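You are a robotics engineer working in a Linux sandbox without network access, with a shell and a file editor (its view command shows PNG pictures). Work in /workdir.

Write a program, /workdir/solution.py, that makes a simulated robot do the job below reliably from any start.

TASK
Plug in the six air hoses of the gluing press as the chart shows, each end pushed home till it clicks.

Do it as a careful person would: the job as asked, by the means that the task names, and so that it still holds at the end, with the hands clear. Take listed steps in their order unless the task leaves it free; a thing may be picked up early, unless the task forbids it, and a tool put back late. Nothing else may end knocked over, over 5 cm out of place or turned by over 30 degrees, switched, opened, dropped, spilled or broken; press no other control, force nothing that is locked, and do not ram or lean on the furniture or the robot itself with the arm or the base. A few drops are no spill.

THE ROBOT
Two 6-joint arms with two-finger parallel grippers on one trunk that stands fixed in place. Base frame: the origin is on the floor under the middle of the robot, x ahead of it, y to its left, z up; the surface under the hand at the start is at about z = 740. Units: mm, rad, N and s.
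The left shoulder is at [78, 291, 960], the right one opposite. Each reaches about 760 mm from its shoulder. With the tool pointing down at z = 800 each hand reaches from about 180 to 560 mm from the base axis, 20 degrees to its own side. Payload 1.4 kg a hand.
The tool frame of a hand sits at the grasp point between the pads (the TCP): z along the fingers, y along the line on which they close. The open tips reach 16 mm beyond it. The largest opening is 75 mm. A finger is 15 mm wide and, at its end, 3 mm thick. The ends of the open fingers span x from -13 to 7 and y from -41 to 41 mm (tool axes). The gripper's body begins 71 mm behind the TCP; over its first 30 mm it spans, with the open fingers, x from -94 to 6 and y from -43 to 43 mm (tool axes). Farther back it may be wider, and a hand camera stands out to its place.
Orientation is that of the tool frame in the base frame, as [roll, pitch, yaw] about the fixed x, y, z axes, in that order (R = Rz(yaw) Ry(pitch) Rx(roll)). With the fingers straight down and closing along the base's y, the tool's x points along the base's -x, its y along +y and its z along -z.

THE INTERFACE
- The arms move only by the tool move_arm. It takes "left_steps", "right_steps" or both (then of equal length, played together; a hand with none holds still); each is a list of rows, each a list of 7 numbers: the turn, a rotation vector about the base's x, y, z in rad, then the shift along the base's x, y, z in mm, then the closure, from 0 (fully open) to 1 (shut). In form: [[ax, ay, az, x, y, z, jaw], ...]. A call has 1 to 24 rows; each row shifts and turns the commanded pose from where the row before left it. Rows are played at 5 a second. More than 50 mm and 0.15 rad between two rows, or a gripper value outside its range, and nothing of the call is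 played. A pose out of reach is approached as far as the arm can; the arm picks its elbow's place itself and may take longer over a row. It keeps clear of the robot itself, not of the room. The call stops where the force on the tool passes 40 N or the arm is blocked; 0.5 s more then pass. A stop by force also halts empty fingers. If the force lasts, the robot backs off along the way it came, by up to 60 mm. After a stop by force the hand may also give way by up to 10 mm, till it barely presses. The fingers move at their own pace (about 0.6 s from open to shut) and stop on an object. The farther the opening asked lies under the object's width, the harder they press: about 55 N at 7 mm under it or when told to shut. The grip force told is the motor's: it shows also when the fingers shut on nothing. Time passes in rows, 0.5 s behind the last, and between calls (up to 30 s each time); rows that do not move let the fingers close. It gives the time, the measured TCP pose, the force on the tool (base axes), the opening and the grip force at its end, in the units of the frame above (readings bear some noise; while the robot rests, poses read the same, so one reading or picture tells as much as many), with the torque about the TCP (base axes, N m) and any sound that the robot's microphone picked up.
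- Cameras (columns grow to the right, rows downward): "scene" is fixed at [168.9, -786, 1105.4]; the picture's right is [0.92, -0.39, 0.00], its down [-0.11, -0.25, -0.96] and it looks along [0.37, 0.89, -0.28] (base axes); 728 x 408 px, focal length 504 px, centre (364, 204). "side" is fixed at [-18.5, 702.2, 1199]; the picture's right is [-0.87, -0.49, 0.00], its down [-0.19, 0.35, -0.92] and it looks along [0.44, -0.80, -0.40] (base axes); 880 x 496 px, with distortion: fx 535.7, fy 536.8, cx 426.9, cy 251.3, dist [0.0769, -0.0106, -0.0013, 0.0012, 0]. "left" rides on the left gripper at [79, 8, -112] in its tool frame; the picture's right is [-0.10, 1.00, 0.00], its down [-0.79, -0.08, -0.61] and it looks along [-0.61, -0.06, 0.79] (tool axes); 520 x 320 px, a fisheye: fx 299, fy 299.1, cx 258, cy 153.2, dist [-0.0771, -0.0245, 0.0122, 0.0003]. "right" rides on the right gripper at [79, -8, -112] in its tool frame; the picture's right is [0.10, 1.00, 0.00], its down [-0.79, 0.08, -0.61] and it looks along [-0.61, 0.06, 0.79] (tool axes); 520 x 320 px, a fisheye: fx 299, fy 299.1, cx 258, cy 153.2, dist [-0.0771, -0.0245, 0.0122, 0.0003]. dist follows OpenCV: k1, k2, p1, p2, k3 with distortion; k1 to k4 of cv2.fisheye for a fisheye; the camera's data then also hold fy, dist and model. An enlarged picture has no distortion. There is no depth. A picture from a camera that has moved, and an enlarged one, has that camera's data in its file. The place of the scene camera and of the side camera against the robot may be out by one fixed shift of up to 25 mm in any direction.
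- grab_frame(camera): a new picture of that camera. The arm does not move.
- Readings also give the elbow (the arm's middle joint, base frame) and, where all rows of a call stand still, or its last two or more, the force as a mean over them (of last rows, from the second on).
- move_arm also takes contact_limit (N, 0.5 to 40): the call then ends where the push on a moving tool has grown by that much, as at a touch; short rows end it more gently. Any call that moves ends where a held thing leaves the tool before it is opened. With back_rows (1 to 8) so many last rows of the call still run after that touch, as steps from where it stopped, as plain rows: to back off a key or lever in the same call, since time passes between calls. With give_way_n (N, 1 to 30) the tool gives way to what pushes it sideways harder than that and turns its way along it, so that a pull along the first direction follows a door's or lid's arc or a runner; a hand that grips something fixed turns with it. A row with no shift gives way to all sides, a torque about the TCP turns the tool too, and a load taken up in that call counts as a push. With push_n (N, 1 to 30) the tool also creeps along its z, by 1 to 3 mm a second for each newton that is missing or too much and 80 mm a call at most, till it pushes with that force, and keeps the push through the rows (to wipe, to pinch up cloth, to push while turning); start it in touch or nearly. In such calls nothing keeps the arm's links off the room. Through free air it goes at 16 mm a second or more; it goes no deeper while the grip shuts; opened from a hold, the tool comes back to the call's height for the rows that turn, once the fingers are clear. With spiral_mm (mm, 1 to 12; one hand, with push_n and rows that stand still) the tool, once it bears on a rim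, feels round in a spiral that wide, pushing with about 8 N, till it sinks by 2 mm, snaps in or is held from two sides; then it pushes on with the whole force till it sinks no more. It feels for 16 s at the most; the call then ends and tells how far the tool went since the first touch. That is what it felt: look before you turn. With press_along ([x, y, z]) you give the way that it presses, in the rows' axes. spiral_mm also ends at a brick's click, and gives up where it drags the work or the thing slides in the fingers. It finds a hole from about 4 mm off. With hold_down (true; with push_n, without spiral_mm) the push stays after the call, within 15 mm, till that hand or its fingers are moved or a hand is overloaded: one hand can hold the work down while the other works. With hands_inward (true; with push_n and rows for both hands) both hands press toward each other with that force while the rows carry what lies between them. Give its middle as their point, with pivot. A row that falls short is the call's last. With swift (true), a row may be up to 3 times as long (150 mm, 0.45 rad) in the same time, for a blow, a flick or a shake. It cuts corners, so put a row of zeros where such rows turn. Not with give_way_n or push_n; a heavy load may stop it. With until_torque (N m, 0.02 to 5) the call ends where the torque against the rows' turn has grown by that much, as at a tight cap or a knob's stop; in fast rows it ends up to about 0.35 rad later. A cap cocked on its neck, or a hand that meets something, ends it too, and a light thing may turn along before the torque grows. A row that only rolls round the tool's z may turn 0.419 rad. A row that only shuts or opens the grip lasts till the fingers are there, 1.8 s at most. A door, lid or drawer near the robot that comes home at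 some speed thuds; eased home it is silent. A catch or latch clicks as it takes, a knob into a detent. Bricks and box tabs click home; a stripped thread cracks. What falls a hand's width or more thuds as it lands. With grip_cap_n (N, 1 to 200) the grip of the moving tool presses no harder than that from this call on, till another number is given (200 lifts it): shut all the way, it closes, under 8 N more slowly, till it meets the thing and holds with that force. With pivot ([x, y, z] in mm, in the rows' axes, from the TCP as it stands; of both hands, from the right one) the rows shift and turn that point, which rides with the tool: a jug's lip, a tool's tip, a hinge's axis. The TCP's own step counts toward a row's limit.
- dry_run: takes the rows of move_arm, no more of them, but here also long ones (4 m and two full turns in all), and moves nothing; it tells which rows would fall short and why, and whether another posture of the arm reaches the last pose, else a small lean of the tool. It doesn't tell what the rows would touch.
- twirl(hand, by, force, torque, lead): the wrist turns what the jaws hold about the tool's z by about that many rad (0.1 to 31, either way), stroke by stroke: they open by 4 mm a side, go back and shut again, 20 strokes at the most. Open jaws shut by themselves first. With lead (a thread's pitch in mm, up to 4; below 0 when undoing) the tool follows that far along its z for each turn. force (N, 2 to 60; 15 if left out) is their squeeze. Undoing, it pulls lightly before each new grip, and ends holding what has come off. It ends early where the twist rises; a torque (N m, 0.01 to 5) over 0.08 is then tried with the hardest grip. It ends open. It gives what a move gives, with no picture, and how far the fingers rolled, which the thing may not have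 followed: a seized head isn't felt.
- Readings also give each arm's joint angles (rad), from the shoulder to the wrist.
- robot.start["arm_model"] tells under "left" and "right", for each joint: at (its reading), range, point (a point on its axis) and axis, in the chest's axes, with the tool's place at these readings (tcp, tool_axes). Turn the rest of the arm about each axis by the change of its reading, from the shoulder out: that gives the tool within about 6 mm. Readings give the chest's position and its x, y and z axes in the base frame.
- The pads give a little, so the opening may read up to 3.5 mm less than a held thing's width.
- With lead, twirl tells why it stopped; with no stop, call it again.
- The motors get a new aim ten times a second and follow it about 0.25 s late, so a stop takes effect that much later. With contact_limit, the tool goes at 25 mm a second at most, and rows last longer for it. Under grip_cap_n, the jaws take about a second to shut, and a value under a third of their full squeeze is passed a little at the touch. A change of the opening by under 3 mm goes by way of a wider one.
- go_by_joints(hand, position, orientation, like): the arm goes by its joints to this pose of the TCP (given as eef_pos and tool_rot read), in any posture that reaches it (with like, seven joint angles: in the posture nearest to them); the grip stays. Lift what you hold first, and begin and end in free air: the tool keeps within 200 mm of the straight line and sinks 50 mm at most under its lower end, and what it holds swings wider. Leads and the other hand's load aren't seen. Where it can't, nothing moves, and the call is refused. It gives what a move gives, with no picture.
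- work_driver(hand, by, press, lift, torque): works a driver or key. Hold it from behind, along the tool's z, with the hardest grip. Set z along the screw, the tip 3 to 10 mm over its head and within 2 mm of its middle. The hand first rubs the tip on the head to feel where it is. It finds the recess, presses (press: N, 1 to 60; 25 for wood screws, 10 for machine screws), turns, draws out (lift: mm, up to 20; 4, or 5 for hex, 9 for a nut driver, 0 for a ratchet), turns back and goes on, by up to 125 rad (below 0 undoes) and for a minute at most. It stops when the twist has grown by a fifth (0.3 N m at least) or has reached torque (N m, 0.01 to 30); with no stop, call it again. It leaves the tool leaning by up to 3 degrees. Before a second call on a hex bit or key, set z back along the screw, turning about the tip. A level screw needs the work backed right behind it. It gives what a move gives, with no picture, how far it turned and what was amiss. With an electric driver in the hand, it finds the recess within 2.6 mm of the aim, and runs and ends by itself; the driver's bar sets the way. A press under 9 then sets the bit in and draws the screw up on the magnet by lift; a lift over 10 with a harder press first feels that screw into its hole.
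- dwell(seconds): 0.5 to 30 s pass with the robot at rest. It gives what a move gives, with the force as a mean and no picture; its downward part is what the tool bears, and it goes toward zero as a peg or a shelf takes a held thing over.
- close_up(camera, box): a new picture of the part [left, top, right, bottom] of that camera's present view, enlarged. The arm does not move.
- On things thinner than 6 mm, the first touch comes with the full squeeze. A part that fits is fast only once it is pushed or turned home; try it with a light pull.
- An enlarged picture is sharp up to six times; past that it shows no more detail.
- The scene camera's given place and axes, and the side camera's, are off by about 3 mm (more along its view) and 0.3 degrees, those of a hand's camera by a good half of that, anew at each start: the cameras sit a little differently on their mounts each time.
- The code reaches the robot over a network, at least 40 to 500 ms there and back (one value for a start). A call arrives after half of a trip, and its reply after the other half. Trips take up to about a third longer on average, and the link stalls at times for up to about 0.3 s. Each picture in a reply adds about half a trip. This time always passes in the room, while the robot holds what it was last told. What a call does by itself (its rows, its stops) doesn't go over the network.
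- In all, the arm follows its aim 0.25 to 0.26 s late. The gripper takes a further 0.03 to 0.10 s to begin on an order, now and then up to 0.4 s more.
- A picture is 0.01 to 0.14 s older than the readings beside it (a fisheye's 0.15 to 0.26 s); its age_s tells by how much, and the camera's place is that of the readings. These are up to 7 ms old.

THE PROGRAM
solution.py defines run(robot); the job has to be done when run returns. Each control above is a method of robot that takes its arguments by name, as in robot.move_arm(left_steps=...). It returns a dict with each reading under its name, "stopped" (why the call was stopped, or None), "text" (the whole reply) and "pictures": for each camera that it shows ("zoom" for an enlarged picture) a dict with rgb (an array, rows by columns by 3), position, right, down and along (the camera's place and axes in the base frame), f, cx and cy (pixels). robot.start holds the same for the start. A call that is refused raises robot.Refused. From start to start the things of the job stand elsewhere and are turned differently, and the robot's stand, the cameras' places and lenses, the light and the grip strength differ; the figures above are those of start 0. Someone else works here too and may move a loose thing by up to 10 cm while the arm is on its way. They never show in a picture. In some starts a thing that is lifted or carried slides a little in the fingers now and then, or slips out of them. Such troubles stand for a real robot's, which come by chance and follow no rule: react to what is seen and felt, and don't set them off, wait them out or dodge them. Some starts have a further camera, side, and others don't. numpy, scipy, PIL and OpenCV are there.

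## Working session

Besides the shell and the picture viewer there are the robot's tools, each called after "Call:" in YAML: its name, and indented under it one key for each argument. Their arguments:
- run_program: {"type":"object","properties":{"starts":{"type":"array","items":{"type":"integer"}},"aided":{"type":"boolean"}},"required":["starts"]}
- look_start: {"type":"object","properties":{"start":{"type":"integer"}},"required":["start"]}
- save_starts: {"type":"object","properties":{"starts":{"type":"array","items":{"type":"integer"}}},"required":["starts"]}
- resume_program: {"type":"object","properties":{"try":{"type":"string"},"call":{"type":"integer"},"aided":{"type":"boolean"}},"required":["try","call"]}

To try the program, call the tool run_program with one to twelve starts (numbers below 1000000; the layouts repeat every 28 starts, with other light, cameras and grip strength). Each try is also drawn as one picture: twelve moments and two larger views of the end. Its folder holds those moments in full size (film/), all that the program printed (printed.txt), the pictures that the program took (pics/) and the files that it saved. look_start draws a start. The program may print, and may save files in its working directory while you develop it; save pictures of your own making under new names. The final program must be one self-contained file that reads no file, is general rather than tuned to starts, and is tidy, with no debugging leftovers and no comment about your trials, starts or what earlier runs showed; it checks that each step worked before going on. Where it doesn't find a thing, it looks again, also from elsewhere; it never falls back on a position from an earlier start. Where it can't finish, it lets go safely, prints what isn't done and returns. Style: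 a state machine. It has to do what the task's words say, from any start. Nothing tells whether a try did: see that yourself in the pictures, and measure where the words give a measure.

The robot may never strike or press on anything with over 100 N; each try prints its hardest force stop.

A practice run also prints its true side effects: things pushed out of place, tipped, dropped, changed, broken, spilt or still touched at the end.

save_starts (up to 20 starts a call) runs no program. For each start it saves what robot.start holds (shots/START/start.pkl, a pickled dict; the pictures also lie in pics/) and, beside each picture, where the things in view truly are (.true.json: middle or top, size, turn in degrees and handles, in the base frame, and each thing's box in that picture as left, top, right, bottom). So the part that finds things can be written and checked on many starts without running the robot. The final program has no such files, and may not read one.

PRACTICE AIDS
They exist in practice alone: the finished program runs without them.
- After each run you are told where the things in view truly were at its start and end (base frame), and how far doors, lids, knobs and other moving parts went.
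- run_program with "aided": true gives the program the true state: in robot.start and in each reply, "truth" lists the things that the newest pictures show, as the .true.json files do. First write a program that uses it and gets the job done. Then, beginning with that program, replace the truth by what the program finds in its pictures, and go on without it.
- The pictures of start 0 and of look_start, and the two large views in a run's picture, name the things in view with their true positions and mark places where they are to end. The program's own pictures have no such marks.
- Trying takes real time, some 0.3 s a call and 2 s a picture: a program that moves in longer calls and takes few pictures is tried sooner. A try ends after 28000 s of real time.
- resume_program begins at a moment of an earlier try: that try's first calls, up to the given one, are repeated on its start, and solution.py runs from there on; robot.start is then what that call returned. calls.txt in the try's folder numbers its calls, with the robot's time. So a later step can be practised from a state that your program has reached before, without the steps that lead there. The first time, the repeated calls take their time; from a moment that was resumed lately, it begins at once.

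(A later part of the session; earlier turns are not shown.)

```bash
cd /workdir; ls; cat build.sh; wc -l src/*.py
```

```text
__pycache__
arm.py
bench.py
build.sh
calib1.py
calib2.py
core.py
dev.py
final.py
fitarm.py
fitarm2.py
kin.py
loc.py
mock.py
mont.py
pics
plug.py
recs.py
runs
seq.py
shots
solution.py
src
src_v2
src_v2b
src_v3
src_v4
start0
t_clut.py
t_col.py
t_conv.py
t_cross.py
t_dry.py
t_false.py
t_fing.py
t_held.py
t_held2.py
t_held3.py
t_held4.py
t_hi.py
t_insp.py
t_insp2.py
t_land.py
t_lie.py
t_lie2.py
t_loc.py
t_path.py
t_plug.py
t_push.py
t_reach.py
t_rel.py
t_stiff.py
t_top.py
tmp
v_after.py
v_clut.py
v_find.py
v_fit.py
v_hov.py
v_seq.py
v_trace.py
viz.py
#!/bin/bash
cd /workdir; cat src/a_core.py src/b_plug.py src/c_arm.py src/d_job.py > final.py
if [ "$1" = final ]; then cp final.py solution.py; else cat final.py src/z_dev.py > solution.py; fi
python3 -c "import final"
  257 src/a_core.py
  297 src/b_plug.py
  189 src/c_arm.py
  500 src/d_job.py
   26 src/x_dry.py
   45 src/x_exp.py
   63 src/z_dev.py
 1377 total
```

```bash
cd /workdir; cat src/a_core.py
```

```text
from collections import Counter, namedtuple
from itertools import islice, product

import cv2
import numpy as np
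from scipy.optimize import least_squares
from scipy.spatial.transform import Rotation

# The press in its own frame: x = 0 on the port face, y to the left, z = 0 on the bench.
BENCH_Z = 740.0
PORT_Z, HOME_X = 32.0, -1.5
PORTS = {"left clamp open": 295.0, "left clamp shut": 255.0, "regulator out": 172.0,
         "valve 1": 95.0, "valve 2": 57.0, "valve 3": 19.0,
         "valve 4": -19.0, "valve 5": -57.0, "valve 6": -95.0,
         "vacuum in": -172.0, "right clamp open": -255.0, "right clamp shut": -295.0}
PORT_Y = np.array(list(PORTS.values()))
LABELS = ([(y, 50.0, 15.1, 5.6) for y in PORT_Y]
          + [(y, 67.0, half, 6.1) for y, half in ((275, 42.1), (172, 28.1), (0, 114.1), (-172, 28.1), (-275, 42.1))])
X, Y, Z = np.eye(3)


def turn(vector):
    return Rotation.from_rotvec(vector).as_matrix()


def turn_of(matrix):
    return Rotation.from_matrix(matrix).as_rotvec()


def pose(rotation=np.eye(3), position=np.zeros(3)):
    out = np.eye(4)
    out[:3, :3], out[:3, 3] = rotation, position
    return out


def apply(frame, points):
    return np.asarray(points, float) @ frame[:3, :3].T + frame[:3, 3]


def nudge(frame, step):
    """Turns a frame about its own origin and shifts it, both in the outer axes."""
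    return pose(turn(step[:3]) @ frame[:3, :3], frame[:3, 3] + step[3:])


def step_to(frame, goal):
    return np.r_[turn_of(goal[:3, :3] @ frame[:3, :3].T), goal[:3, 3] - frame[:3, 3]]


def unit(vector):
    return vector / np.maximum(np.linalg.norm(vector, axis=-1, keepdims=True), 1e-9)


def tool_axes(heading, lean):
    """The tool facing `heading`, its fingers leaning forward from straight down by `lean`."""
    return turn(heading * Z) @ turn(-lean * Y) @ np.diag([-1.0, 1.0, -1.0])


def mean_over(layer, mask):
    return cv2.filter2D(layer, -1, (mask / mask.sum()).astype(np.float32))


inv = np.linalg.inv


class Picture:
    """A camera picture with its lens; `frame` is the camera's pose in the press frame."""

    def __init__(self, data):
        self.rgb = np.asarray(data["rgb"]).astype(np.float32)
        self.focal = np.array([data["f"], data.get("fy", data["f"])], float)
        self.centre = np.array([data["cx"], data["cy"]], float) - 0.5
        self.fisheye = np.array(data["dist"], float) if data.get("model") == "fisheye" else None
        u, _, vt = np.linalg.svd(np.array([data["right"], data["down"], data["along"]], float).T)
        self.told = pose(u @ vt, data["position"])
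        self.frame = self.told

    def pixels(self, points, frame=None):
        frame = self.frame if frame is None else frame
        v = (np.asarray(points, float) - frame[:3, 3]) @ frame[:3, :3]
        if self.fisheye is None:
            return v[..., :2] / np.maximum(v[..., 2:], 1e-3) * self.focal + self.centre
        r = np.maximum(np.hypot(v[..., 0], v[..., 1]), 1e-9)
        angle = np.arctan2(r, v[..., 2])
        bent = angle * np.polyval(np.r_[self.fisheye[::-1], 1.0], np.minimum(angle, 1.2) ** 2)
        return v[..., :2] * (bent / r)[..., None] * self.focal + self.centre

    def scale_at(self, point):
        """Pixels per millimetre."""
        return self.focal[0] / np.linalg.norm(point - self.frame[:3, 3])

    def inside(self, uv, margin=2):
        height, width = self.rgb.shape[:2]
        return ((uv >= margin) & (uv <= [width - 1 - margin, height - 1 - margin])).all(-1)

    def sample(self, layer, points, frame=None):
        """Values of an image layer at a 2-D array of 3-D points."""
        return cv2.remap(layer, self.pixels(points, frame).astype(np.float32), None, cv2.INTER_LINEAR)


class Chain:
    """The joints of one arm."""
    USED = [0, 1, 3, 4, 5, 6]
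    READY = np.array([0.3, 0.6, 1.5, 0.3, 1.57, 0.0])

    def __init__(self, model, chest):
        self.rest = np.array(model["at"], float)[self.USED]
        self.limits = np.array(model["range"], float)[self.USED]
        self.points = np.array(model["point"], float)[self.USED] + chest
        self.axes = unit(np.array(model["axis"], float)[self.USED])
        u, _, vt = np.linalg.svd(np.array(model["tool_axes"], float).T)
        self.tool = pose(u @ vt, np.array(model["tcp"], float) + chest)

    def forward(self, angles):
        """The tool's pose, and how it turns and shifts with each joint."""
        frame, axes, points = np.eye(4), [], []
        for rotation, axis, point in zip(turn(self.axes * (angles - self.rest)[:, None]), self.axes, self.points):
            axes.append(frame[:3, :3] @ axis)
            points.append(apply(frame, point))
            frame = frame @ pose(rotation, point - rotation @ point)
        frame = frame @ self.tool
        return frame, np.c_[axes, np.cross(axes, frame[:3, 3] - points)].T

    def solve(self, goal, angles):
        """Joint angles for a pose, and whether they reach it with room to spare."""
        weight = np.array([1, 1, 1, 1 / 300, 1 / 300, 1 / 300])
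        low, high = self.limits[:, 0] + [.05, .05, .3, .05, .05, .05], self.limits[:, 1] - .05
        for _ in range(40):
            frame, jacobian = self.forward(angles)
            miss, jacobian = step_to(frame, goal) * weight, jacobian * weight[:, None]
            if np.linalg.norm(miss) < 1e-3:
                return angles, True
            step = jacobian.T @ np.linalg.solve(jacobian @ jacobian.T + 1e-3 * np.eye(6), miss)
            angles = np.clip(angles + step * min(1, 0.4 / np.abs(step).max()), low, high)
        return angles, False


def label_edges():
    """Points along the labels' borders, with outward normals."""
    points, normals = [], []
    for y, z, half_width, half_height in LABELS:
        for side in (1, -1):
            for t in np.arange(3 - half_width, half_width - 2.5, 3.0):
                points.append((0, y + t, z + side * half_height))
                normals.append(side * Z)
            for t in (-3, 0, 3):
                points.append((0, y + side * half_width, z + t))
                normals.append(side * Y)
    return np.array(points), np.array(normals)


EDGE_POINTS, EDGE_NORMALS = label_edges()


def port_marks(picture):
    """Places on the port face that look like a port with its label, and how strongly."""
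    ys, zs = np.arange(-380.0, 381), np.arange(-30.0, 111)
    face = picture.sample(picture.rgb, np.stack(np.broadcast_arrays(0.0, ys, zs[:, None]), -1))
    blue = np.clip((face[..., 2] - face[..., :2].max(2)) / (face.mean(2) + 10), -0.1, 0.5)
    pale = np.log(cv2.morphologyEx(face.min(2), cv2.MORPH_CLOSE, np.ones((4, 4))) + 25)
    dz, dy = np.mgrid[-28:29, -20:21]

    def contrast(layer, inner, *outer):
        return mean_over(layer, inner) - np.max([mean_over(layer, mask) for mask in outer], axis=0)

    radius = np.hypot(dy, dz)
    ring = contrast(blue, np.abs(radius - 8.7) < 1.3, radius < 5.5, np.abs(radius - 13) < 1.3)
    across, up = np.abs(dy), np.abs(dz - 18)
    label = contrast(pale, (across <= 14) & (up <= 4), (across <= 13) & (dz >= 25) & (dz <= 27),
                     (across <= 13) & (dz >= 9) & (dz <= 11), (np.abs(dy - 18) <= 1) & (up <= 4),
                     (np.abs(dy + 18) <= 1) & (up <= 4))
    score = np.clip(ring / 0.15, 0, 1.5) + np.clip(label / 0.2, 0, 1.5)
    score = cv2.GaussianBlur(score + 0.2 * (ring + label), None, 1.0)
    rows, columns = np.nonzero((score == cv2.dilate(score, np.ones((15, 15)))) & (score > 0.45))
    order = np.argsort(-score[rows, columns])[:20]
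    rows, columns = rows[order], columns[order]
    return np.c_[np.zeros(len(rows)), ys[columns], zs[rows]], score[rows, columns]


def match_ports(picture, spread):
    """The camera pose that puts the most marks on ports, near the expected pose."""
    marks, strength = port_marks(picture)
    ports = np.c_[np.zeros(12), PORT_Y, np.full(12, PORT_Z)]
    seen, expected = picture.pixels(marks), picture.pixels(ports)
    slope = np.stack([(picture.pixels(ports, nudge(picture.frame, step)) - expected) / step.sum()
                      for step in np.diag([1e-3] * 3 + [0.1] * 3)], -1)
    noise = 1.2 * np.linalg.norm(picture.pixels(ports + Z) - expected, axis=1) + 0.7
    best = (0.0, [])
    for first in np.ndindex(min(len(marks), 8), 12):
        step, cover, pairs, total = np.zeros(6), spread, [], 0.0
        free = np.ones((len(marks), 12), bool) & picture.inside(expected, -40)
        while True:
            miss = seen[:, None] - expected - slope @ step
            width = slope @ cover @ slope.transpose(0, 2, 1) + noise[:, None, None] ** 2 * np.eye(2)
            distance = np.where(free, np.einsum("mpi,pij,mpj->mp", miss, inv(width), miss), np.inf)
            mark, port = np.unravel_index((distance - 4 * strength[:, None]).argmin(), free.shape) if pairs else first
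            if distance[mark, port] > 12:
                break
            gain = cover @ slope[port].T @ inv(width[port])
            step, cover = step + gain @ miss[mark, port], cover - gain @ slope[port] @ cover
            total += 1 + strength[mark] - distance[mark, port] / 10
            pairs.append((mark, port))
            free[mark], free[:, port] = False, False
        if total > best[0]:
            best = (total, pairs)
    if not best[1]:
        return picture.frame, 0
    mark, port = np.array(best[1]).T
    prior = np.linalg.cholesky(inv(spread)).T
    fit = least_squares(lambda s: np.r_[((picture.pixels(ports[port], nudge(picture.frame, s)) - seen[mark])
                                         / noise[port, None]).ravel(), prior @ s],
                        np.zeros(6), x_scale=[.01] * 3 + [1] * 3, loss="soft_l1")
    return nudge(picture.frame, fit.x), len(mark)


def find_label_edges(picture, frame, reach):
    """For the label border points that show: the point, its pixel, and the border's normal there."""
    along = np.cross(X, EDGE_NORMALS)
    offsets = np.arange(-reach - 1, reach + 1.01, 0.25)
    line = EDGE_POINTS[:, None] + offsets[:, None] * EDGE_NORMALS[:, None]
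    pale = picture.rgb.min(2)
    profile = np.mean([picture.sample(pale, line + t * along[:, None], frame) for t in (-1, 0, 1)], axis=0)
    drop = profile[:, :-4] - profile[:, 4:]
    k, i = np.clip(drop.argmax(1), 1, drop.shape[1] - 2), np.arange(len(drop))
    before, peak, after = drop[i, k - 1], drop[i, k], drop[i, k + 1]
    shift = offsets[k + 2] + 0.125 * (before - after) / np.minimum(before - 2 * peak + after, -1e-3)
    found = EDGE_POINTS + shift[:, None] * EDGE_NORMALS
    pixel = picture.pixels(found, frame)
    tangent = unit(picture.pixels(found + along, frame) - pixel)
    normal = np.c_[tangent[:, 1], -tangent[:, 0]]
    scale = np.abs(((picture.pixels(found + EDGE_NORMALS, frame) - pixel) * normal).sum(1))
    good = ((peak >= np.maximum(before, after)) & (peak > 0.07 * profile[i, k]) & (profile[i, k] > 55)
            & (profile.min(1) > 10) & (scale > 0.6) & picture.inside(pixel, 4))
    return EDGE_POINTS[good], pixel[good], normal[good], 0.3 + 0.1 * scale[good]


def sight_press(picture, spread):
    """The camera's pose from the press's labels: (step from the expected pose, its covariance), or None."""
    prior = np.linalg.cholesky(inv(spread)).T
    frame, matched = match_ports(picture, spread)
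    if not matched:
        return None
    step = step_to(picture.frame, frame)
    for reach in (2.5, 1.5, 1.0):
        points, pixel, normal, noise = find_label_edges(picture, nudge(picture.frame, step), reach)
        if len(points) < 25:
            return None

        def misses(s):
            return ((picture.pixels(points, nudge(picture.frame, s)) - pixel) * normal).sum(1) / noise

        fit = least_squares(lambda s: np.r_[misses(s), 3 * prior @ s], step, x_scale=[.01] * 3 + [1] * 3, loss="cauchy")
        step = fit.x
    close = np.abs(misses(step)) < 1.2
    if close.sum() < 25 or close.mean() < 0.55:
        return None
    slope = np.stack([(misses(step + d) - misses(step)) / d.sum() for d in np.diag([1e-4] * 3 + [0.01] * 3)], -1)[close]
    return step, inv(slope.T @ slope / 9 + 1e-3 * inv(spread))
```

```bash
cd /workdir; cat src/b_plug.py
```

```text
# A plug in its own frame: x along it, 0 at the nut's front. Sections from the hose to the stem's tip.
STEM, NUT, SLEEVE, CONE = 12.0, -8.0, -25.0, -29.0
RADIUS, STEM_RADIUS, NECK_RADIUS, HOSE_RADIUS = 7.0, 3.0, 3.3, 2.3
MIDDLE = -14 * X
# The fingers can take a plug by its sleeve, its nut or its hose: where, how wide they open, and the gap they shut to.
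Hold = namedtuple("Hold", "part along opening thinnest thickest")
SLEEVE_HOLD, NUT_HOLD = Hold("sleeve", -18.0, 24.0, 12.5, 17.0), Hold("nut", -2.0, 26.0, 11.0, 18.0)
HOSE_HOLD = Hold("hose", 0.0, 16.0, 0.8, 4.8)
TIP_TO_TIP = 525.0
MAP_STEP = 1.5
MAP_X, MAP_Y = np.arange(-340.0, 1, MAP_STEP), np.arange(-500.0, 501, MAP_STEP)
Fit = namedtuple("Fit", "frame score sleeve brass outline beside")


def ramp(value, low, high):
    return np.clip((value - low) / (high - low), 0, 1)


def bench_colour(picture):
    """The bench's colour in a picture: the white balance and the exposure."""
    grid = np.stack(np.broadcast_arrays(np.arange(-300.0, -15, 6), np.arange(-450.0, 451, 6)[:, None], 0.0), -1)
    seen = picture.sample(picture.rgb, grid)[picture.inside(picture.pixels(grid), 6)]
    if len(seen) < 50:
        seen = picture.rgb.reshape(-1, 3)
    return np.median(seen[seen.mean(1) >= 0.7 * np.percentile(seen.mean(1), 75)], axis=0) + 0.1


def colour_layers(rgb, bench):
    """For each hose colour and for brass, how well each pixel fits it (0 to 1)."""
    red, green, blue = np.moveaxis(np.log(rgb / bench + 0.08), -1, 0)
    low, high = np.minimum(np.minimum(red, green), blue), np.maximum(np.maximum(red, green), blue)
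    grey = ramp(high - low, 0.45, 0.25)
    golden = ramp(np.minimum(green - blue, 1.6 * (green - blue) - (red - green)), 0.15, 0.5) * ramp(red - green, -0.15, 0.0)
    layers = {"blue": ramp(np.minimum(blue - red - 0.2, 2 * (blue - green)), 0.15, 0.55),
              "red": ramp(red - green - 1.2 * np.abs(green - blue), 0.15, 0.5),
              "green": ramp(np.minimum(green - red, 1.5 * (green - blue)), 0.15, 0.5),
              "yellow": golden, "brass": golden,
              "white": ramp(low, 0.17, 0.42) * grey,
              "black": ramp(high, -0.3, -0.65) * grey}
    return {name: layer.astype(np.float32) for name, layer in layers.items()}


def in_plug(points):
    """Whether points of the plug's frame lie inside it or the start of its hose."""
    x, y, z = np.moveaxis(points, -1, 0)
    round_part = np.interp(x, [CONE - 8, CONE - .01, CONE, SLEEVE, 0, .01, STEM],
                           [HOSE_RADIUS, HOSE_RADIUS, NECK_RADIUS, RADIUS, RADIUS, STEM_RADIUS, STEM_RADIUS], 0, 0)
    flats = np.maximum(np.abs(z), 0.5 * np.abs(z) + 0.866 * np.abs(y))
    return np.where((x > NUT) & (x < 0), flats < RADIUS - 0.1, np.hypot(y, z) < round_part - 0.1)


def ring(x, radius, angles):
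    return np.stack(np.broadcast_arrays(x, radius * np.cos(angles), radius * np.sin(angles)), -1).reshape(-1, 3)


def plug_outline(frame, camera):
    """What shows of a plug to a camera: edge points, their directions, and points on its sleeve, its brass and
    round it, all in the plug's frame."""
    eye = apply(inv(frame), camera)

    def shows(points, start=0.25):
        steps = np.arange(start, 45, 0.5)[:, None, None]
        return ~in_plug(points + steps * unit(eye - points)).any(0) & (apply(frame, points)[:, 0] < HOME_X + 1)

    edges, ways = [], []
    around = np.linspace(0, 2 * np.pi, 36, endpoint=False)
    for x, radius, angles in ((SLEEVE, RADIUS, around), (NUT, RADIUS, around), (STEM, STEM_RADIUS, around[::3])):
        edges.append(ring(x, radius, angles))
        ways.append(ring(0, 1, angles + np.pi / 2))
    facing = np.arctan2(eye[2], eye[1])
    for radius, xs in ((RADIUS, np.arange(SLEEVE + 1, NUT, 1.5)), (STEM_RADIUS, np.arange(1, STEM, 1.5))):
        limb = np.arccos(min(radius / np.hypot(eye[1], eye[2]), 1))
        edges.append(ring(xs[:, None], radius, facing + np.array([limb, -limb])))
        ways.append(np.tile(X, (len(edges[-1]), 1)))
    corners = ring(0, RADIUS / 0.866, np.arange(7) * np.pi / 3)
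    for a, b in zip(corners[:-1], corners[1:]):
        edges.append(a + np.linspace(0.1, 0.9, 6)[:, None] * (b - a))
        ways.append(np.tile(unit(b - a), (6, 1)))
        edges.append(a + np.linspace(NUT + 1, -1, 3)[:, None] * X)
        ways.append(np.tile(X, (3, 1)))
    edges, ways = np.concatenate(edges), np.concatenate(ways)
    sleeve = np.r_[ring(np.arange(SLEEVE + 1, NUT, 2.0)[:, None], RADIUS, around[::2]),
                   ring(CONE + 1.5, 4.8, around[::2]), ring(CONE + 3, 6.2, around[::2])]
    flats = np.concatenate([corners[:-1] + t * np.diff(corners, axis=0) for t in (0.25, 0.5, 0.75)])
    brass = np.r_[(flats + np.arange(NUT + 1, 0, 1.5)[:, None, None] * X).reshape(-1, 3),
                  ring(np.arange(2, STEM, 2.0)[:, None], STEM_RADIUS, around[::4])]
    halo = np.r_[ring(np.arange(SLEEVE - 1, 2, 3.0)[:, None], RADIUS + 2.5, around[::2]),
                 ring(np.arange(4, STEM + 3, 2.0)[:, None], STEM_RADIUS + 2.5, around[::3]),
                 ring(np.arange(STEM + 3, STEM + 9, 1.5)[:, None], 0.5, around[::9]), ring(CONE - 3, 6.0, around[::2])]
    visible = shows(edges)
    return (edges[visible], ways[visible], sleeve[shows(sleeve)], brass[shows(brass)], halo[shows(halo, -45)])


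def fit_plug(picture, colour, frame, spread, rounds=(1.2, 0.8, 0.8, 0.5, 0.5, 0.35, 0.35)):
    """Fits the plug's model to a picture, near `frame`. `spread` is the expected error of turn and shift
    in the plug's axes. """
    random = np.random.default_rng(0)
    centre = picture.pixels(frame[:3, 3])
    scale = picture.scale_at(frame[:3, 3])
    corner = np.maximum(centre - 55 * scale, 0).astype(int)
    window = np.s_[corner[1]:int(centre[1] + 55 * scale), corner[0]:int(centre[0] + 55 * scale)]
    nothing = Fit(frame, 0, 0, 0, 0, 0)
    if not picture.inside(centre, -10 * scale):
        return nothing
    shade = np.log(picture.rgb[window] + 20)
    paint = np.dstack([picture.layers[colour][window], picture.layers["brass"][window]])
    spread = np.asarray(spread, float)
    mean, root = np.zeros(6), np.eye(6)
    middle = pose(position=MIDDLE)

    def frames_of(draws):
        steps = draws * spread
        frames = np.tile(np.eye(4), (len(steps), 1, 1))
        frames[:, :3, :3], frames[:, :3, 3] = turn(steps[:, :3]), steps[:, 3:]
        return frame @ middle @ frames @ inv(middle)

    for blur in rounds:
        best = frames_of(mean[None])[0]
        parts = edges, ways, sleeve, brass, halo = plug_outline(best, picture.frame[:3, 3])
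        if not all(map(len, parts)):
            return nothing
        sigma = max(blur * scale, 0.6)
        soft, soft_paint = cv2.GaussianBlur(shade, None, sigma), cv2.GaussianBlur(paint, None, sigma)
        dx, dy = (cv2.Sobel(soft, -1, *order, scale=sigma / 8) for order in ((1, 0), (0, 1)))
        tensor = np.dstack([(dx * dx).sum(2), (dx * dy).sum(2), (dy * dy).sum(2)])
        way = picture.pixels(apply(best, edges + ways)) - picture.pixels(apply(best, edges))
        length = np.linalg.norm(way, axis=1)
        a, b = unit(way).T
        draws = mean + np.r_[np.zeros((1, 6)), random.standard_normal((300, 6))] @ root.T
        frames = frames_of(draws)

        def read(layer, points):
            placed = points @ frames[:, :3, :3].transpose(0, 2, 1) + frames[:, None, :3, 3]
            return cv2.remap(layer, (picture.pixels(placed) - corner).astype(np.float32), None, cv2.INTER_LINEAR)

        across = np.sqrt(np.maximum((read(tensor, edges) * np.c_[b * b, -2 * a * b, a * a]).sum(2), 0))
        outline = (across / (across + 0.15)) @ length / length.sum()
        on_sleeve, on_brass = read(soft_paint, sleeve)[..., 0].mean(1), read(soft_paint, brass)[..., 1].mean(1)
        beside = read(soft_paint, halo).max(2).mean(1)
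        score = 2 * outline + 0.5 * (on_sleeve + on_brass - beside) - 0.004 * (draws ** 2).sum(1)
        elite = draws[np.argsort(-score)[:24]]
        mean, root = elite[:12].mean(0), np.linalg.cholesky(1.5 * np.cov(elite.T) + 1e-4 * np.eye(6))
    top = score.argmax()
    return Fit(frames_of(mean[None])[0], score[top], on_sleeve[top], on_brass[top], outline[top], beside[top])


def fit_either_way(picture, colour, frame, spread):
    """A yellow sleeve looks like brass, so such a plug is tried end for end too."""
    frames = [frame, frame @ pose(turn(np.pi * Z), -27 * X)] if colour == "yellow" else [frame]
    return max((fit_plug(picture, colour, frame, spread) for frame in frames), key=lambda fit: fit.score)


def convincing(fit, least=1.05):
    return fit.outline > 0.33 and fit.sleeve > 0.15 and fit.brass > 0.2 and fit.score > least


def lying(x, y, heading, pitch=0.0):
    """A plug on the bench; a bent hose may tip it on its nose, and another hose may prop its nose up."""
    return pose(turn(heading * Z) @ turn(-pitch * Y), [x, y, RADIUS - SLEEVE * np.sin(max(pitch, 0))])


def fit_lying(picture, colour, plug):
    """Fits a plug that lies on the bench, level or not."""
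    flat = fit_plug(picture, colour, lying(*plug[:2, 3], heading_of(plug)), [0, 0, .05, 2.5, 2.5, 0])
    tipped = max((fit_plug(picture, colour, lying(*plug[:2, 3], heading_of(plug), pitch), [.25, .04, .08, 4, 3, 1])
                  for pitch in (-0.33, -0.17, 0.17)), key=lambda fit: fit.score)
    if tipped.score < flat.score + 0.12:
        return flat
    axis = tipped.frame[:3, 0]
    level = lying(0, 0, np.arctan2(axis[1], axis[0]), np.arcsin(axis[2]))
    return tipped._replace(frame=pose(level[:3, :3], tipped.frame[:3, 3]))


def heading_of(frame):
    """Which way a plug or a tool faces, seen from above."""
    return np.arctan2(-frame[0, 1], frame[1, 1])


def top_view(picture, layer, height):
    """A layer of a picture as a map of the bench; what the fingers hide counts as empty."""
    return picture.sample(layer * picture.free, np.stack(np.broadcast_arrays(MAP_X, MAP_Y[:, None], height), -1))


def map_axes(heading):
    """For the cells round the middle of a small map, how far they lie along a heading and beside it."""
    dy, dx = np.mgrid[-16:17, -16:17] * MAP_STEP
    return dx * np.cos(heading) + dy * np.sin(heading), np.abs(dy * np.cos(heading) - dx * np.sin(heading))


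def find_plugs(picture, colour):
    """The frames of the plugs of one colour that lie on the bench, best first."""
    paint, brass = (top_view(picture, picture.layers[name], 12.0) for name in (colour, "brass"))
    headings = np.linspace(-np.pi, np.pi, 24, endpoint=False)
    scores = []
    for along, aside in map(map_axes, headings):
        along -= 10
        scores.append(np.minimum(mean_over(paint, (along > SLEEVE + 1) & (along < NUT - 1) & (aside < 4.5)),
                                 mean_over(brass, (along > NUT + 1) & (along < -1) & (aside < 4.5)))
                      + 0.2 * mean_over(brass, (along > 0) & (along < 8) & (aside < 2))
                      - 0.3 * mean_over(np.maximum(paint, brass), (along > SLEEVE) & (along < 8) & (np.abs(aside - 12) < 2)))
    best = np.max(scores, axis=0)
    rows, columns = np.nonzero((best == cv2.dilate(best, np.ones((11, 11)))) & (best > 0.28))
    fits = []
    for k in np.argsort(-best[rows, columns])[:5]:
        row, column = rows[k], columns[k]
        heading = headings[np.argmax([score[row, column] for score in scores])]
        frame = lying(MAP_X[column], MAP_Y[row], heading) @ pose(position=10 * X)
        if frame[0, 3] < -8:
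            fits.append(fit_either_way(picture, colour, frame, [0, 0, 0.25, 3.5, 2.5, 0]))
    found = []
    for fit in sorted(fits, key=lambda fit: -fit.score):
        whole = picture.sample(picture.free, apply(fit.frame, [[[CONE, 0, 0], [NUT, 0, 0], [STEM / 2, 0, 0]]])).min() > 0.5
        if whole and fit.frame[0, 3] < -10 and fit.sleeve > 0.25 and fit.brass > 0.25 and all(apart(fit.frame, other) > 12 for other in found):
            found.append(fit.frame)
    return found


def apart(plug, other):
    return np.linalg.norm(apply(plug, MIDDLE) - apply(other, MIDDLE))


def clutter(picture, colour, plug):
    """For the holds on a plug, the area (mm2) of other hoses or plugs that lie where the fingers would go.
    Beside the plug, black and white count only at a sharp edge, as shadows and patches of light have none."""
    scale, layers = picture.scale_at(plug[:3, 3]), picture.layers

    def covered(*parts):
        mask = np.zeros_like(picture.free)
        for sections in parts:
            points = np.concatenate([ring(x, radius, np.arange(12) * np.pi / 6) for x, radius in sections])
            cv2.fillConvexPoly(mask, cv2.convexHull(picture.pixels(apply(plug, points)).round().astype(np.int32)), 1)
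        return mask

    def grown(mask, by):
        return cv2.dilate(mask, cv2.getStructuringElement(cv2.MORPH_ELLIPSE, (int(2 * by * scale) | 1,) * 2))

    body = covered(((CONE + 1, 3), (SLEEVE, 6), (-1, 6)))
    own = covered(((CONE - 1, 5), (SLEEVE - 1, 8.5), (1.5, 9.5)), ((0, 5), (STEM + 2, 5)), ((CONE, 4.5), (CONE - 35, 9)))
    shade = cv2.GaussianBlur(np.log(picture.rgb.mean(2) + 10), None, 0.3 * scale)
    sharp = grown((1 - grown(own, 1.3)) * ramp(np.hypot(*np.gradient(shade)) * scale, 0.2, 0.3), 4)
    foreign = 0
    for name, layer in layers.items():
        counts = (1 - own) * (sharp if name in ("black", "white") else 1)
        foreign = np.maximum(foreign, layer * (counts if name in (colour, "yellow", "brass") else counts + body))
    foreign = ramp(foreign, 0.35, 0.65) * (1 - grown(1 - picture.free, 3))
    areas = {}
    for hold in (SLEEVE_HOLD, NUT_HOLD):
        x, y = np.meshgrid(hold.along + np.arange(-12, 9), np.arange(-hold.opening / 2 - 2, hold.opening / 2 + 2.1))
        areas[hold] = max(picture.sample(foreign, apply(plug, np.dstack([x, y, 0 * x + z]))).sum() for z in (-3, 8))
    return areas


def thing_maps(picture, height):
    """For each colour, a map of what lies on the bench, without broad patches of light or shade."""
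    return {name: cv2.morphologyEx(top_view(picture, layer, height), cv2.MORPH_TOPHAT, np.ones((17, 17)))
            for name, layer in picture.layers.items()}


def unseen(picture):
    return 1 - top_view(picture, np.ones_like(picture.free), HOSE_RADIUS)


def find_hoses(picture, colour, wariness=1.0):
    """Places where a hose of one colour lies with room for the fingers: (frame facing the press, how well it shows)."""
    maps = thing_maps(picture, HOSE_RADIUS)
    anything = np.max(list(maps.values()), axis=0)
    paint, foreign = maps[colour], ramp(anything - maps[colour], 0.35, 0.65)
    taken = np.maximum(ramp(anything, 0.35, 0.65), unseen(picture))
    headings = np.linspace(-np.pi / 2, np.pi / 2, 24, endpoint=False)
    scores = [mean_over(paint, (np.abs(along) < 11) & (aside < 1.6))
              - 8 * wariness * mean_over(taken, (np.abs(along) < 13) & (aside > 5.5) & (aside < 14))
              - 4 * wariness * mean_over(foreign, (np.abs(along) < 13) & (aside < 5.5))
              for along, aside in map(map_axes, headings)]
    best = np.max(scores, axis=0)
    peaks = (best == cv2.dilate(best, np.ones((5, 5)))) & (best > 0.35) & (MAP_X < -40)
    return [(lying(MAP_X[column], MAP_Y[row], headings[np.argmax([score[row, column] for score in scores])]), best[row, column])
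            for row, column in np.argwhere(peaks)]


def hose_near(picture, colour, frame):
    """The place on a hose that is nearest to an expected one, or None."""
    places = [place if place[:3, 0] @ frame[:3, 0] > 0 else place @ pose(turn(np.pi * Z))
              for place, _ in find_hoses(picture, colour, wariness=0.15)]
    places = [place for place in places if place[:3, 0] @ frame[:3, 0] > 0.85 and np.linalg.norm((place - frame)[:3, 3]) < 22]
    return min(places, key=lambda place: np.linalg.norm((place - frame)[:3, 3]), default=None)


def free_spots(picture, near, side):
    """Places to lay a plug down, on one side of the bench or in its middle, the clearest and nearest first."""
    taken = np.max(list(thing_maps(picture, 5.0).values()), axis=0) + 0.05 * unseen(picture)
    dy, dx = np.mgrid[-45:46, -45:46] * MAP_STEP
    weight = np.exp(-((dx + 16) / 28) ** 4 - (dy / 22) ** 4)
    cost = (2000 * mean_over(taken, weight) + np.hypot(0.7 * (MAP_X - near[0]), MAP_Y[:, None] - near[1]))[::6, ::6]
    cost[(MAP_X[::6] > -80) | (MAP_X[::6] < -175) | (side * MAP_Y[::6, None] < -60)] = np.inf
    rows, columns = np.unravel_index(np.argsort(cost, axis=None)[:40:8], cost.shape)
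    return np.c_[MAP_X[6 * columns], MAP_Y[6 * rows]]
```

```bash
cd /workdir; cat src/c_arm.py; cat src/z_dev.py
```

```text
class Survey:
    """A Kalman filter for the press's place and for the errors of the arms' joint readings."""
    SLOTS = {"left": slice(3, 9), "right": slice(9, 15)}
    WOBBLE = np.diag([.005, .007, .005, 1.2, 1.2, 1.2]) ** 2

    def __init__(self):
        droop = [0, .003, .006, .024, 0, 0]
        self.mean = np.r_[532.0, -5.0, 0.0, droop, droop]
        self.cover = np.diag(np.r_[20, 22, .03, 2 * [.015, .01, .012, .025, .03, .045]]) ** 2

    def press(self, mean=None):
        mean = self.mean if mean is None else mean
        return pose(turn(mean[2] * Z), [mean[0], mean[1], BENCH_Z])

    def tool(self, hand, mean=None):
        mean = self.mean if mean is None else mean
        return inv(self.press(mean)) @ hand.chain.forward(hand.angles + mean[self.SLOTS[hand.name]])[0] @ hand.slack

    def locate(self, hand, picture):
        """Gives the picture its true camera pose and learns from it; False if the press doesn't show."""
        def camera(mean):
            return self.tool(hand, mean) @ hand.mount

        picture.frame = camera(self.mean)
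        slope = np.stack([step_to(picture.frame, camera(self.mean + d)) / 1e-4 for d in 1e-4 * np.eye(15)], -1)
        spread = slope @ self.cover @ slope.T + self.WOBBLE
        sighting = sight_press(picture, 2 * spread)
        if sighting is None:
            return False
        step, noise = sighting
        about_labels = np.r_[Y, np.cross(Y, picture.frame[:3, 3] - [0, 0, 52])]
        weight = inv(spread + noise + 0.015 ** 2 * np.outer(about_labels, about_labels))
        gain = self.cover @ slope.T @ weight
        self.mean, self.cover = self.mean + gain @ step, self.cover - gain @ slope @ self.cover
        picture.frame = nudge(picture.frame, spread @ weight @ step)
        return True


# One finger in the tool frame, from its gripping face outwards, and the bulk of the hand behind the fingers.
FINGER = np.array([(6, 0, 16), (6, 3, 16), (-8, 0, 13), (-8, 4, 13), (-42, 0, -19), (-42, 8, -19), (-67, 0, -35),
                   (-67, 8, -35), (-94, 0, -42), (-94, 8, -42), (6, 0, -65), (6, 29, -60)], float)
BULK = np.array([(x, side * y, z) for x, y, z in ((-94, 43, -71), (6, 43, -71), (95, 15, -100)) for side in (1, -1)], float)
WIDE, NARROW, SHUT = 75.0, 26.0, 0.0
# The room that the robot's own stand and shoulders take, in the base frame.
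STAND_X, STAND_Z, SHOULDERS_X = 197.0, 860.0, 150.0


def finger_points(gap):
    return [(FINGER + gap / 2 * Y) * [1, side, 1] for side in (1, -1)]


def clears_press(tool):
    """Whether the hand, a little open, is clear of the press and the bench at this pose."""
    x, _, z = apply(tool, np.concatenate([*finger_points(NARROW), BULK])).T
    return bool(np.all(x < np.where(z < 84, -4, 18)) and z[-len(BULK):].min() > 15)


class Hand:
    """One arm with its gripper and camera. Poses are true ones, in the press frame."""

    def __init__(self, robot, name, survey):
        self.robot, self.name, self.survey = robot, name, survey
        self.side = 1 if name == "left" else -1
        self.chain = Chain(robot.start["arm_model"][name], np.array(robot.start["chest position"], float))
        self.jaw, self.offset = 0.0, np.eye(4)
        self.take(robot.start)
        self.view = Picture(robot.start["pictures"][name])
        self.mount = inv(self.told) @ self.view.told

    def take(self, reply):
        def reading(key):
            return np.array(reply[f"{self.name}_{key}"], float)

        self.told = pose(Rotation.from_euler("xyz", reading("tool_rot")).as_matrix(), reading("eef_pos"))
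        self.angles = reading("joint angles")[Chain.USED]
        self.slack = inv(self.chain.forward(self.angles)[0]) @ self.told
        self.gap, self.force = float(reading("finger_gap")), reading("wrist_force")
        self.stopped, self.heard = reply.get("stopped"), str(reply.get("heard", ""))

    @property
    def tool(self):
        return self.survey.tool(self) @ self.offset

    def overlap(self, goal):
        """How far the hand at this pose would be too near the robot itself."""
        x, _, z = apply(self.survey.press() @ goal, BULK).T
        return max(np.max(np.where(z < STAND_Z, STAND_X, SHOULDERS_X) - x), 0.0)

    def kept_clear(self, goal):
        return pose(position=self.overlap(goal) * X) @ goal

    def can_reach(self, goal, leeway=0.0):
        """Whether the tool gets to this pose, or to one at most `leeway` ahead of it."""
        return (self.overlap(goal) <= leeway and clears_press(goal)
                and self.chain.solve(self.survey.press() @ self.kept_clear(goal), Chain.READY)[1])

    def reading_for(self, goal):
        """What the tool's pose will read when it is truly at the goal."""
        errors = self.survey.mean[Survey.SLOTS[self.name]]
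        goal = self.survey.press() @ goal @ inv(self.slack @ self.offset)
        angles, _ = self.chain.solve(goal, self.angles + errors)
        return self.chain.forward(angles - errors)[0] @ inv(self.chain.forward(angles)[0]) @ goal @ self.slack

    def play(self, steps, **options):
        """Plays steps of turn and shift (base axes); False if they were stopped or the tool fell far short."""
        for first in range(0, len(steps), 24):
            batch = steps[first:first + 24]
            aim = self.told[:3, 3] + np.sum(batch, axis=0)[3:]
            rows = [[*map(float, step), self.jaw] for step in batch]
            self.take(self.robot.move_arm(**{self.name + "_steps": rows}, **options))
            if self.stopped or np.linalg.norm(aim - self.told[:3, 3]) > 28:
                return False
        return True

    def go(self, *goals, pace=35.0, **options):
        steps, at = [], self.told
        for goal in goals:
            goal = self.reading_for(self.kept_clear(goal))
            step, at = step_to(at, goal), goal
            count = int(max(np.linalg.norm(step[:3]) / 0.13, np.linalg.norm(step[3:]) / pace)) + 1
            steps += [step / count] * count
        return self.play(steps, **options)

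    def settle(self, goal):
        """Makes up for the arm's lag, till the tool is within 2 mm of a near pose."""
        for _ in range(2):
            if np.abs(goal - self.tool)[:3, 3].max() > 2:
                self.go(goal)

    def travel(self, goal, height, **options):
        """Goes up to a height, across, and down to the goal; the hand turns by way of facing forward."""
        ends = [pose(frame[:3, :3], np.r_[frame[:2, 3], max(frame[2, 3], height)]) for frame in (self.tool, goal)]
        turned = heading_of(ends[1]) - heading_of(ends[0])
        halfway = pose(turn(turned / 2 * Z) @ ends[0][:3, :3], (ends[0][:3, 3] + ends[1][:3, 3]) / 2)
        return self.go(ends[0], *([halfway] if abs(turned) > 2 else []), ends[1], goal, **options)

    def get_to(self, goal, height):
        """Travels with empty fingers; where the straight way fails, it goes by a roomy pose on its own side."""
        if self.travel(goal, height):
            return True
        roomy = pose(tool_axes(0, 0.4), [-150, 200 * self.side, 200])
        self.go(pose(position=[15 if self.tool[0, 3] < -150 else -15, 0, 25]) @ self.tool)
        self.travel(roomy, height)
        return self.travel(goal, height)

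    def touch_down(self, lowest):
        """Lowers the tool till it meets something, at most to that height."""
        self.play([np.r_[0, 0, 0, 0, 0, -2.0]] * int((self.tool[2, 3] - lowest) / 2), contact_limit=7)

    def set_gap(self, gap):
        """The opening that the fingers take with the next move."""
        self.jaw = 1 - gap / WIDE

    def grip(self, gap):
        self.set_gap(gap)
        self.play([np.zeros(6)])

    def rest(self, seconds):
        self.take(self.robot.dwell(seconds=seconds))

    def look(self):
        self.rest(0.5)
        picture = Picture(self.robot.grab_frame(camera=self.name)["pictures"][self.name])
        picture.sighted = self.survey.locate(self, picture)
        if picture.sighted:
            self.offset = inv(self.survey.tool(self)) @ picture.frame @ inv(self.mount)
        picture.bench = bench_colour(picture)
        self.view = self.prepare(picture, picture.bench)
        return picture

    def zoom(self, point, half):
        """An enlarged picture of the last view, reaching `half` mm round a point."""
        size = np.array(self.view.rgb.shape[1::-1])
        half = min(half * self.view.scale_at(point), size[1] / 2)
        centre = np.clip(self.view.pixels(point), half, size - half)
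        reply = self.robot.close_up(camera=self.name, box=[int(v) for v in np.r_[centre - half, centre + half]])
        return self.prepare(Picture(reply["pictures"]["zoom"]), self.view.bench)

    def prepare(self, picture, bench):
        """Gives a picture its camera's pose, its colour layers, and a mask of what the fingers leave free."""
        picture.frame = self.tool @ self.mount
        picture.layers = colour_layers(picture.rgb, bench)
        picture.free = np.ones(picture.rgb.shape[:2], np.float32)
        for finger in finger_points(self.gap):
            outline = cv2.convexHull(picture.pixels(finger, self.mount).astype(np.int32))
            cv2.fillConvexPoly(picture.free, outline, 0)
        return picture


# ---------------- development hooks
import pickle, time, functools
np.set_printoptions(precision=1,suppress=True,linewidth=220)
_LOG=open('log.txt','w'); _REC=[]; _S=dict(n=0,t=0,truth=None,state='',job=None,pic=None)
def note(*a): print(*a,file=_LOG,flush=True)
def deg(s): return np.r_[np.degrees(s[:3]),s[3:]]
def short(f): return '(%.1f %.1f %.1f h%.0f p%.0f)'%(*f[:3,3],np.degrees(heading_of(f)),np.degrees(np.arcsin(np.clip(f[2,0],-1,1))))
def truths(colour):
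    out=[]
    for t in _S['truth'] or []:
        if t['name']==colour+' hose plug':
            h=np.radians(t['yaw']+90); out.append('[%.0f %.0f %.0f h%.0f t%.0f]'%(*(np.array(t['centre'])-[536,-10,740]+[8.5*np.cos(h),8.5*np.sin(h),0]),t['yaw']+90,t['tilt']))
    return ' '.join(out)
class Proxy:
    def __init__(s,r): s.r=r; s.start=r.start; s.Refused=r.Refused
    def __getattr__(s,k):
        def call(**kw):
            out=getattr(s.r,k)(**kw); _S['n']+=1; _S['t']=out.get('time_s',_S['t'])
            if out.get('pictures'): _S['truth']=out.get('truth')
            return out
        return call
def wrap(owner,name,after):
    f=getattr(owner,name) if not isinstance(owner,dict) else owner[name]
    @functools.wraps(f)
    def g(*a,**k):
        r=f(*a,**k); after(r,*a,**k); return r
    if isinstance(owner,dict): owner[name]=g
    else: setattr(owner,name,g)
def _play(r,h,steps,**o):
    note('   %d %.0fs %s %d'%(_S['n'],_S['t'],h.name[0],len(steps)),deg(np.sum(steps,0)) if len(steps) else '','at',h.tool[:3,3],'F',h.force,'gap',h.gap,h.heard,(h.stopped or '')[:60],'' if r or h.stopped else 'SHORT')
wrap(Hand,'play',_play)
def _prep(r,h,p,b):
    p.n=_S['n']; j=_S['job']
    _REC.append(dict(kind='pic',n=p.n,hand=h.name,zoom=p.fisheye is None,frame=p.frame,tool=h.tool,gap=h.gap,bench=b,truth=_S['truth'],state=_S['state'],port=j.port,colour=j.colour,sighted=getattr(p,'sighted',None),mount=h.mount,press=h.survey.press()))
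    if p.fisheye is not None: note('  look',p.n,h.name,'sighted',p.sighted,'offset',deg(step_to(np.eye(4),h.offset)))
wrap(Hand,'prepare',_prep)
def _fit(r,p,c,f,s,*a,**k):
    _REC.append(dict(kind='fit',n=p.n,colour=c,prior=f,spread=s,fit=tuple(r),state=_S['state']))
    if p.fisheye is None: note('  fit',p.n,c,short(f),'->',short(r.frame),(np.array(r[1:])*100).round().astype(int),truths(c))
wrap(globals(),'fit_plug',_fit)
wrap(globals(),'find_plugs',lambda r,p,c:(r or _S['state']!='get_bearings') and note('  found',p.n,c,*map(short,r),truths(c)))
wrap(globals(),'clutter',lambda r,p,c,f:note('  clutter',[int(v) for v in r.values()]))
wrap(globals(),'find_hoses',lambda r,p,c,**k:note('  hoses',p.n,c,len(r)))
def _shot(job):
    c='side' if 'side' in job.robot.start['pictures'] else 'scene'
    job.robot.grab_frame(camera=c); note('  shot',_S['n'],c,truths(job.colour))
def _run(self):
    _S['job']=self; state=self.get_bearings
    try:
        while state:
            name=_S['state']=state.__name__
            note('%s %s %s try %d t=%.0f n=%d'%(name.upper(),self.port,self.colour,self.attempts[self.colour],_S['t'],_S['n']),short(self.spot) if name=='relay' else '%s %.0f lean %.0f flip %.0f %s %s %s'%(self.grasp.hold.part,self.grasp.hold.along,np.degrees(self.grasp.lean),self.grasp.flip,self.hand.name,short(self.plug),self.errand.__name__) if name=='hover' else self.hanging if name=='lift' else '')
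            if name=='lay_down': _shot(self)
            state=state()
            if _S['t']>LIMIT: note('TIME'); break
    finally:
        pickle.dump(_REC,open('rec.pkl','wb')); note('END open',[p for p in PORTS if p not in self.plugged],dict(self.attempts))
Job.run=_run
LIMIT=2200
def run(robot):
    Job(Proxy(robot)).run()
```

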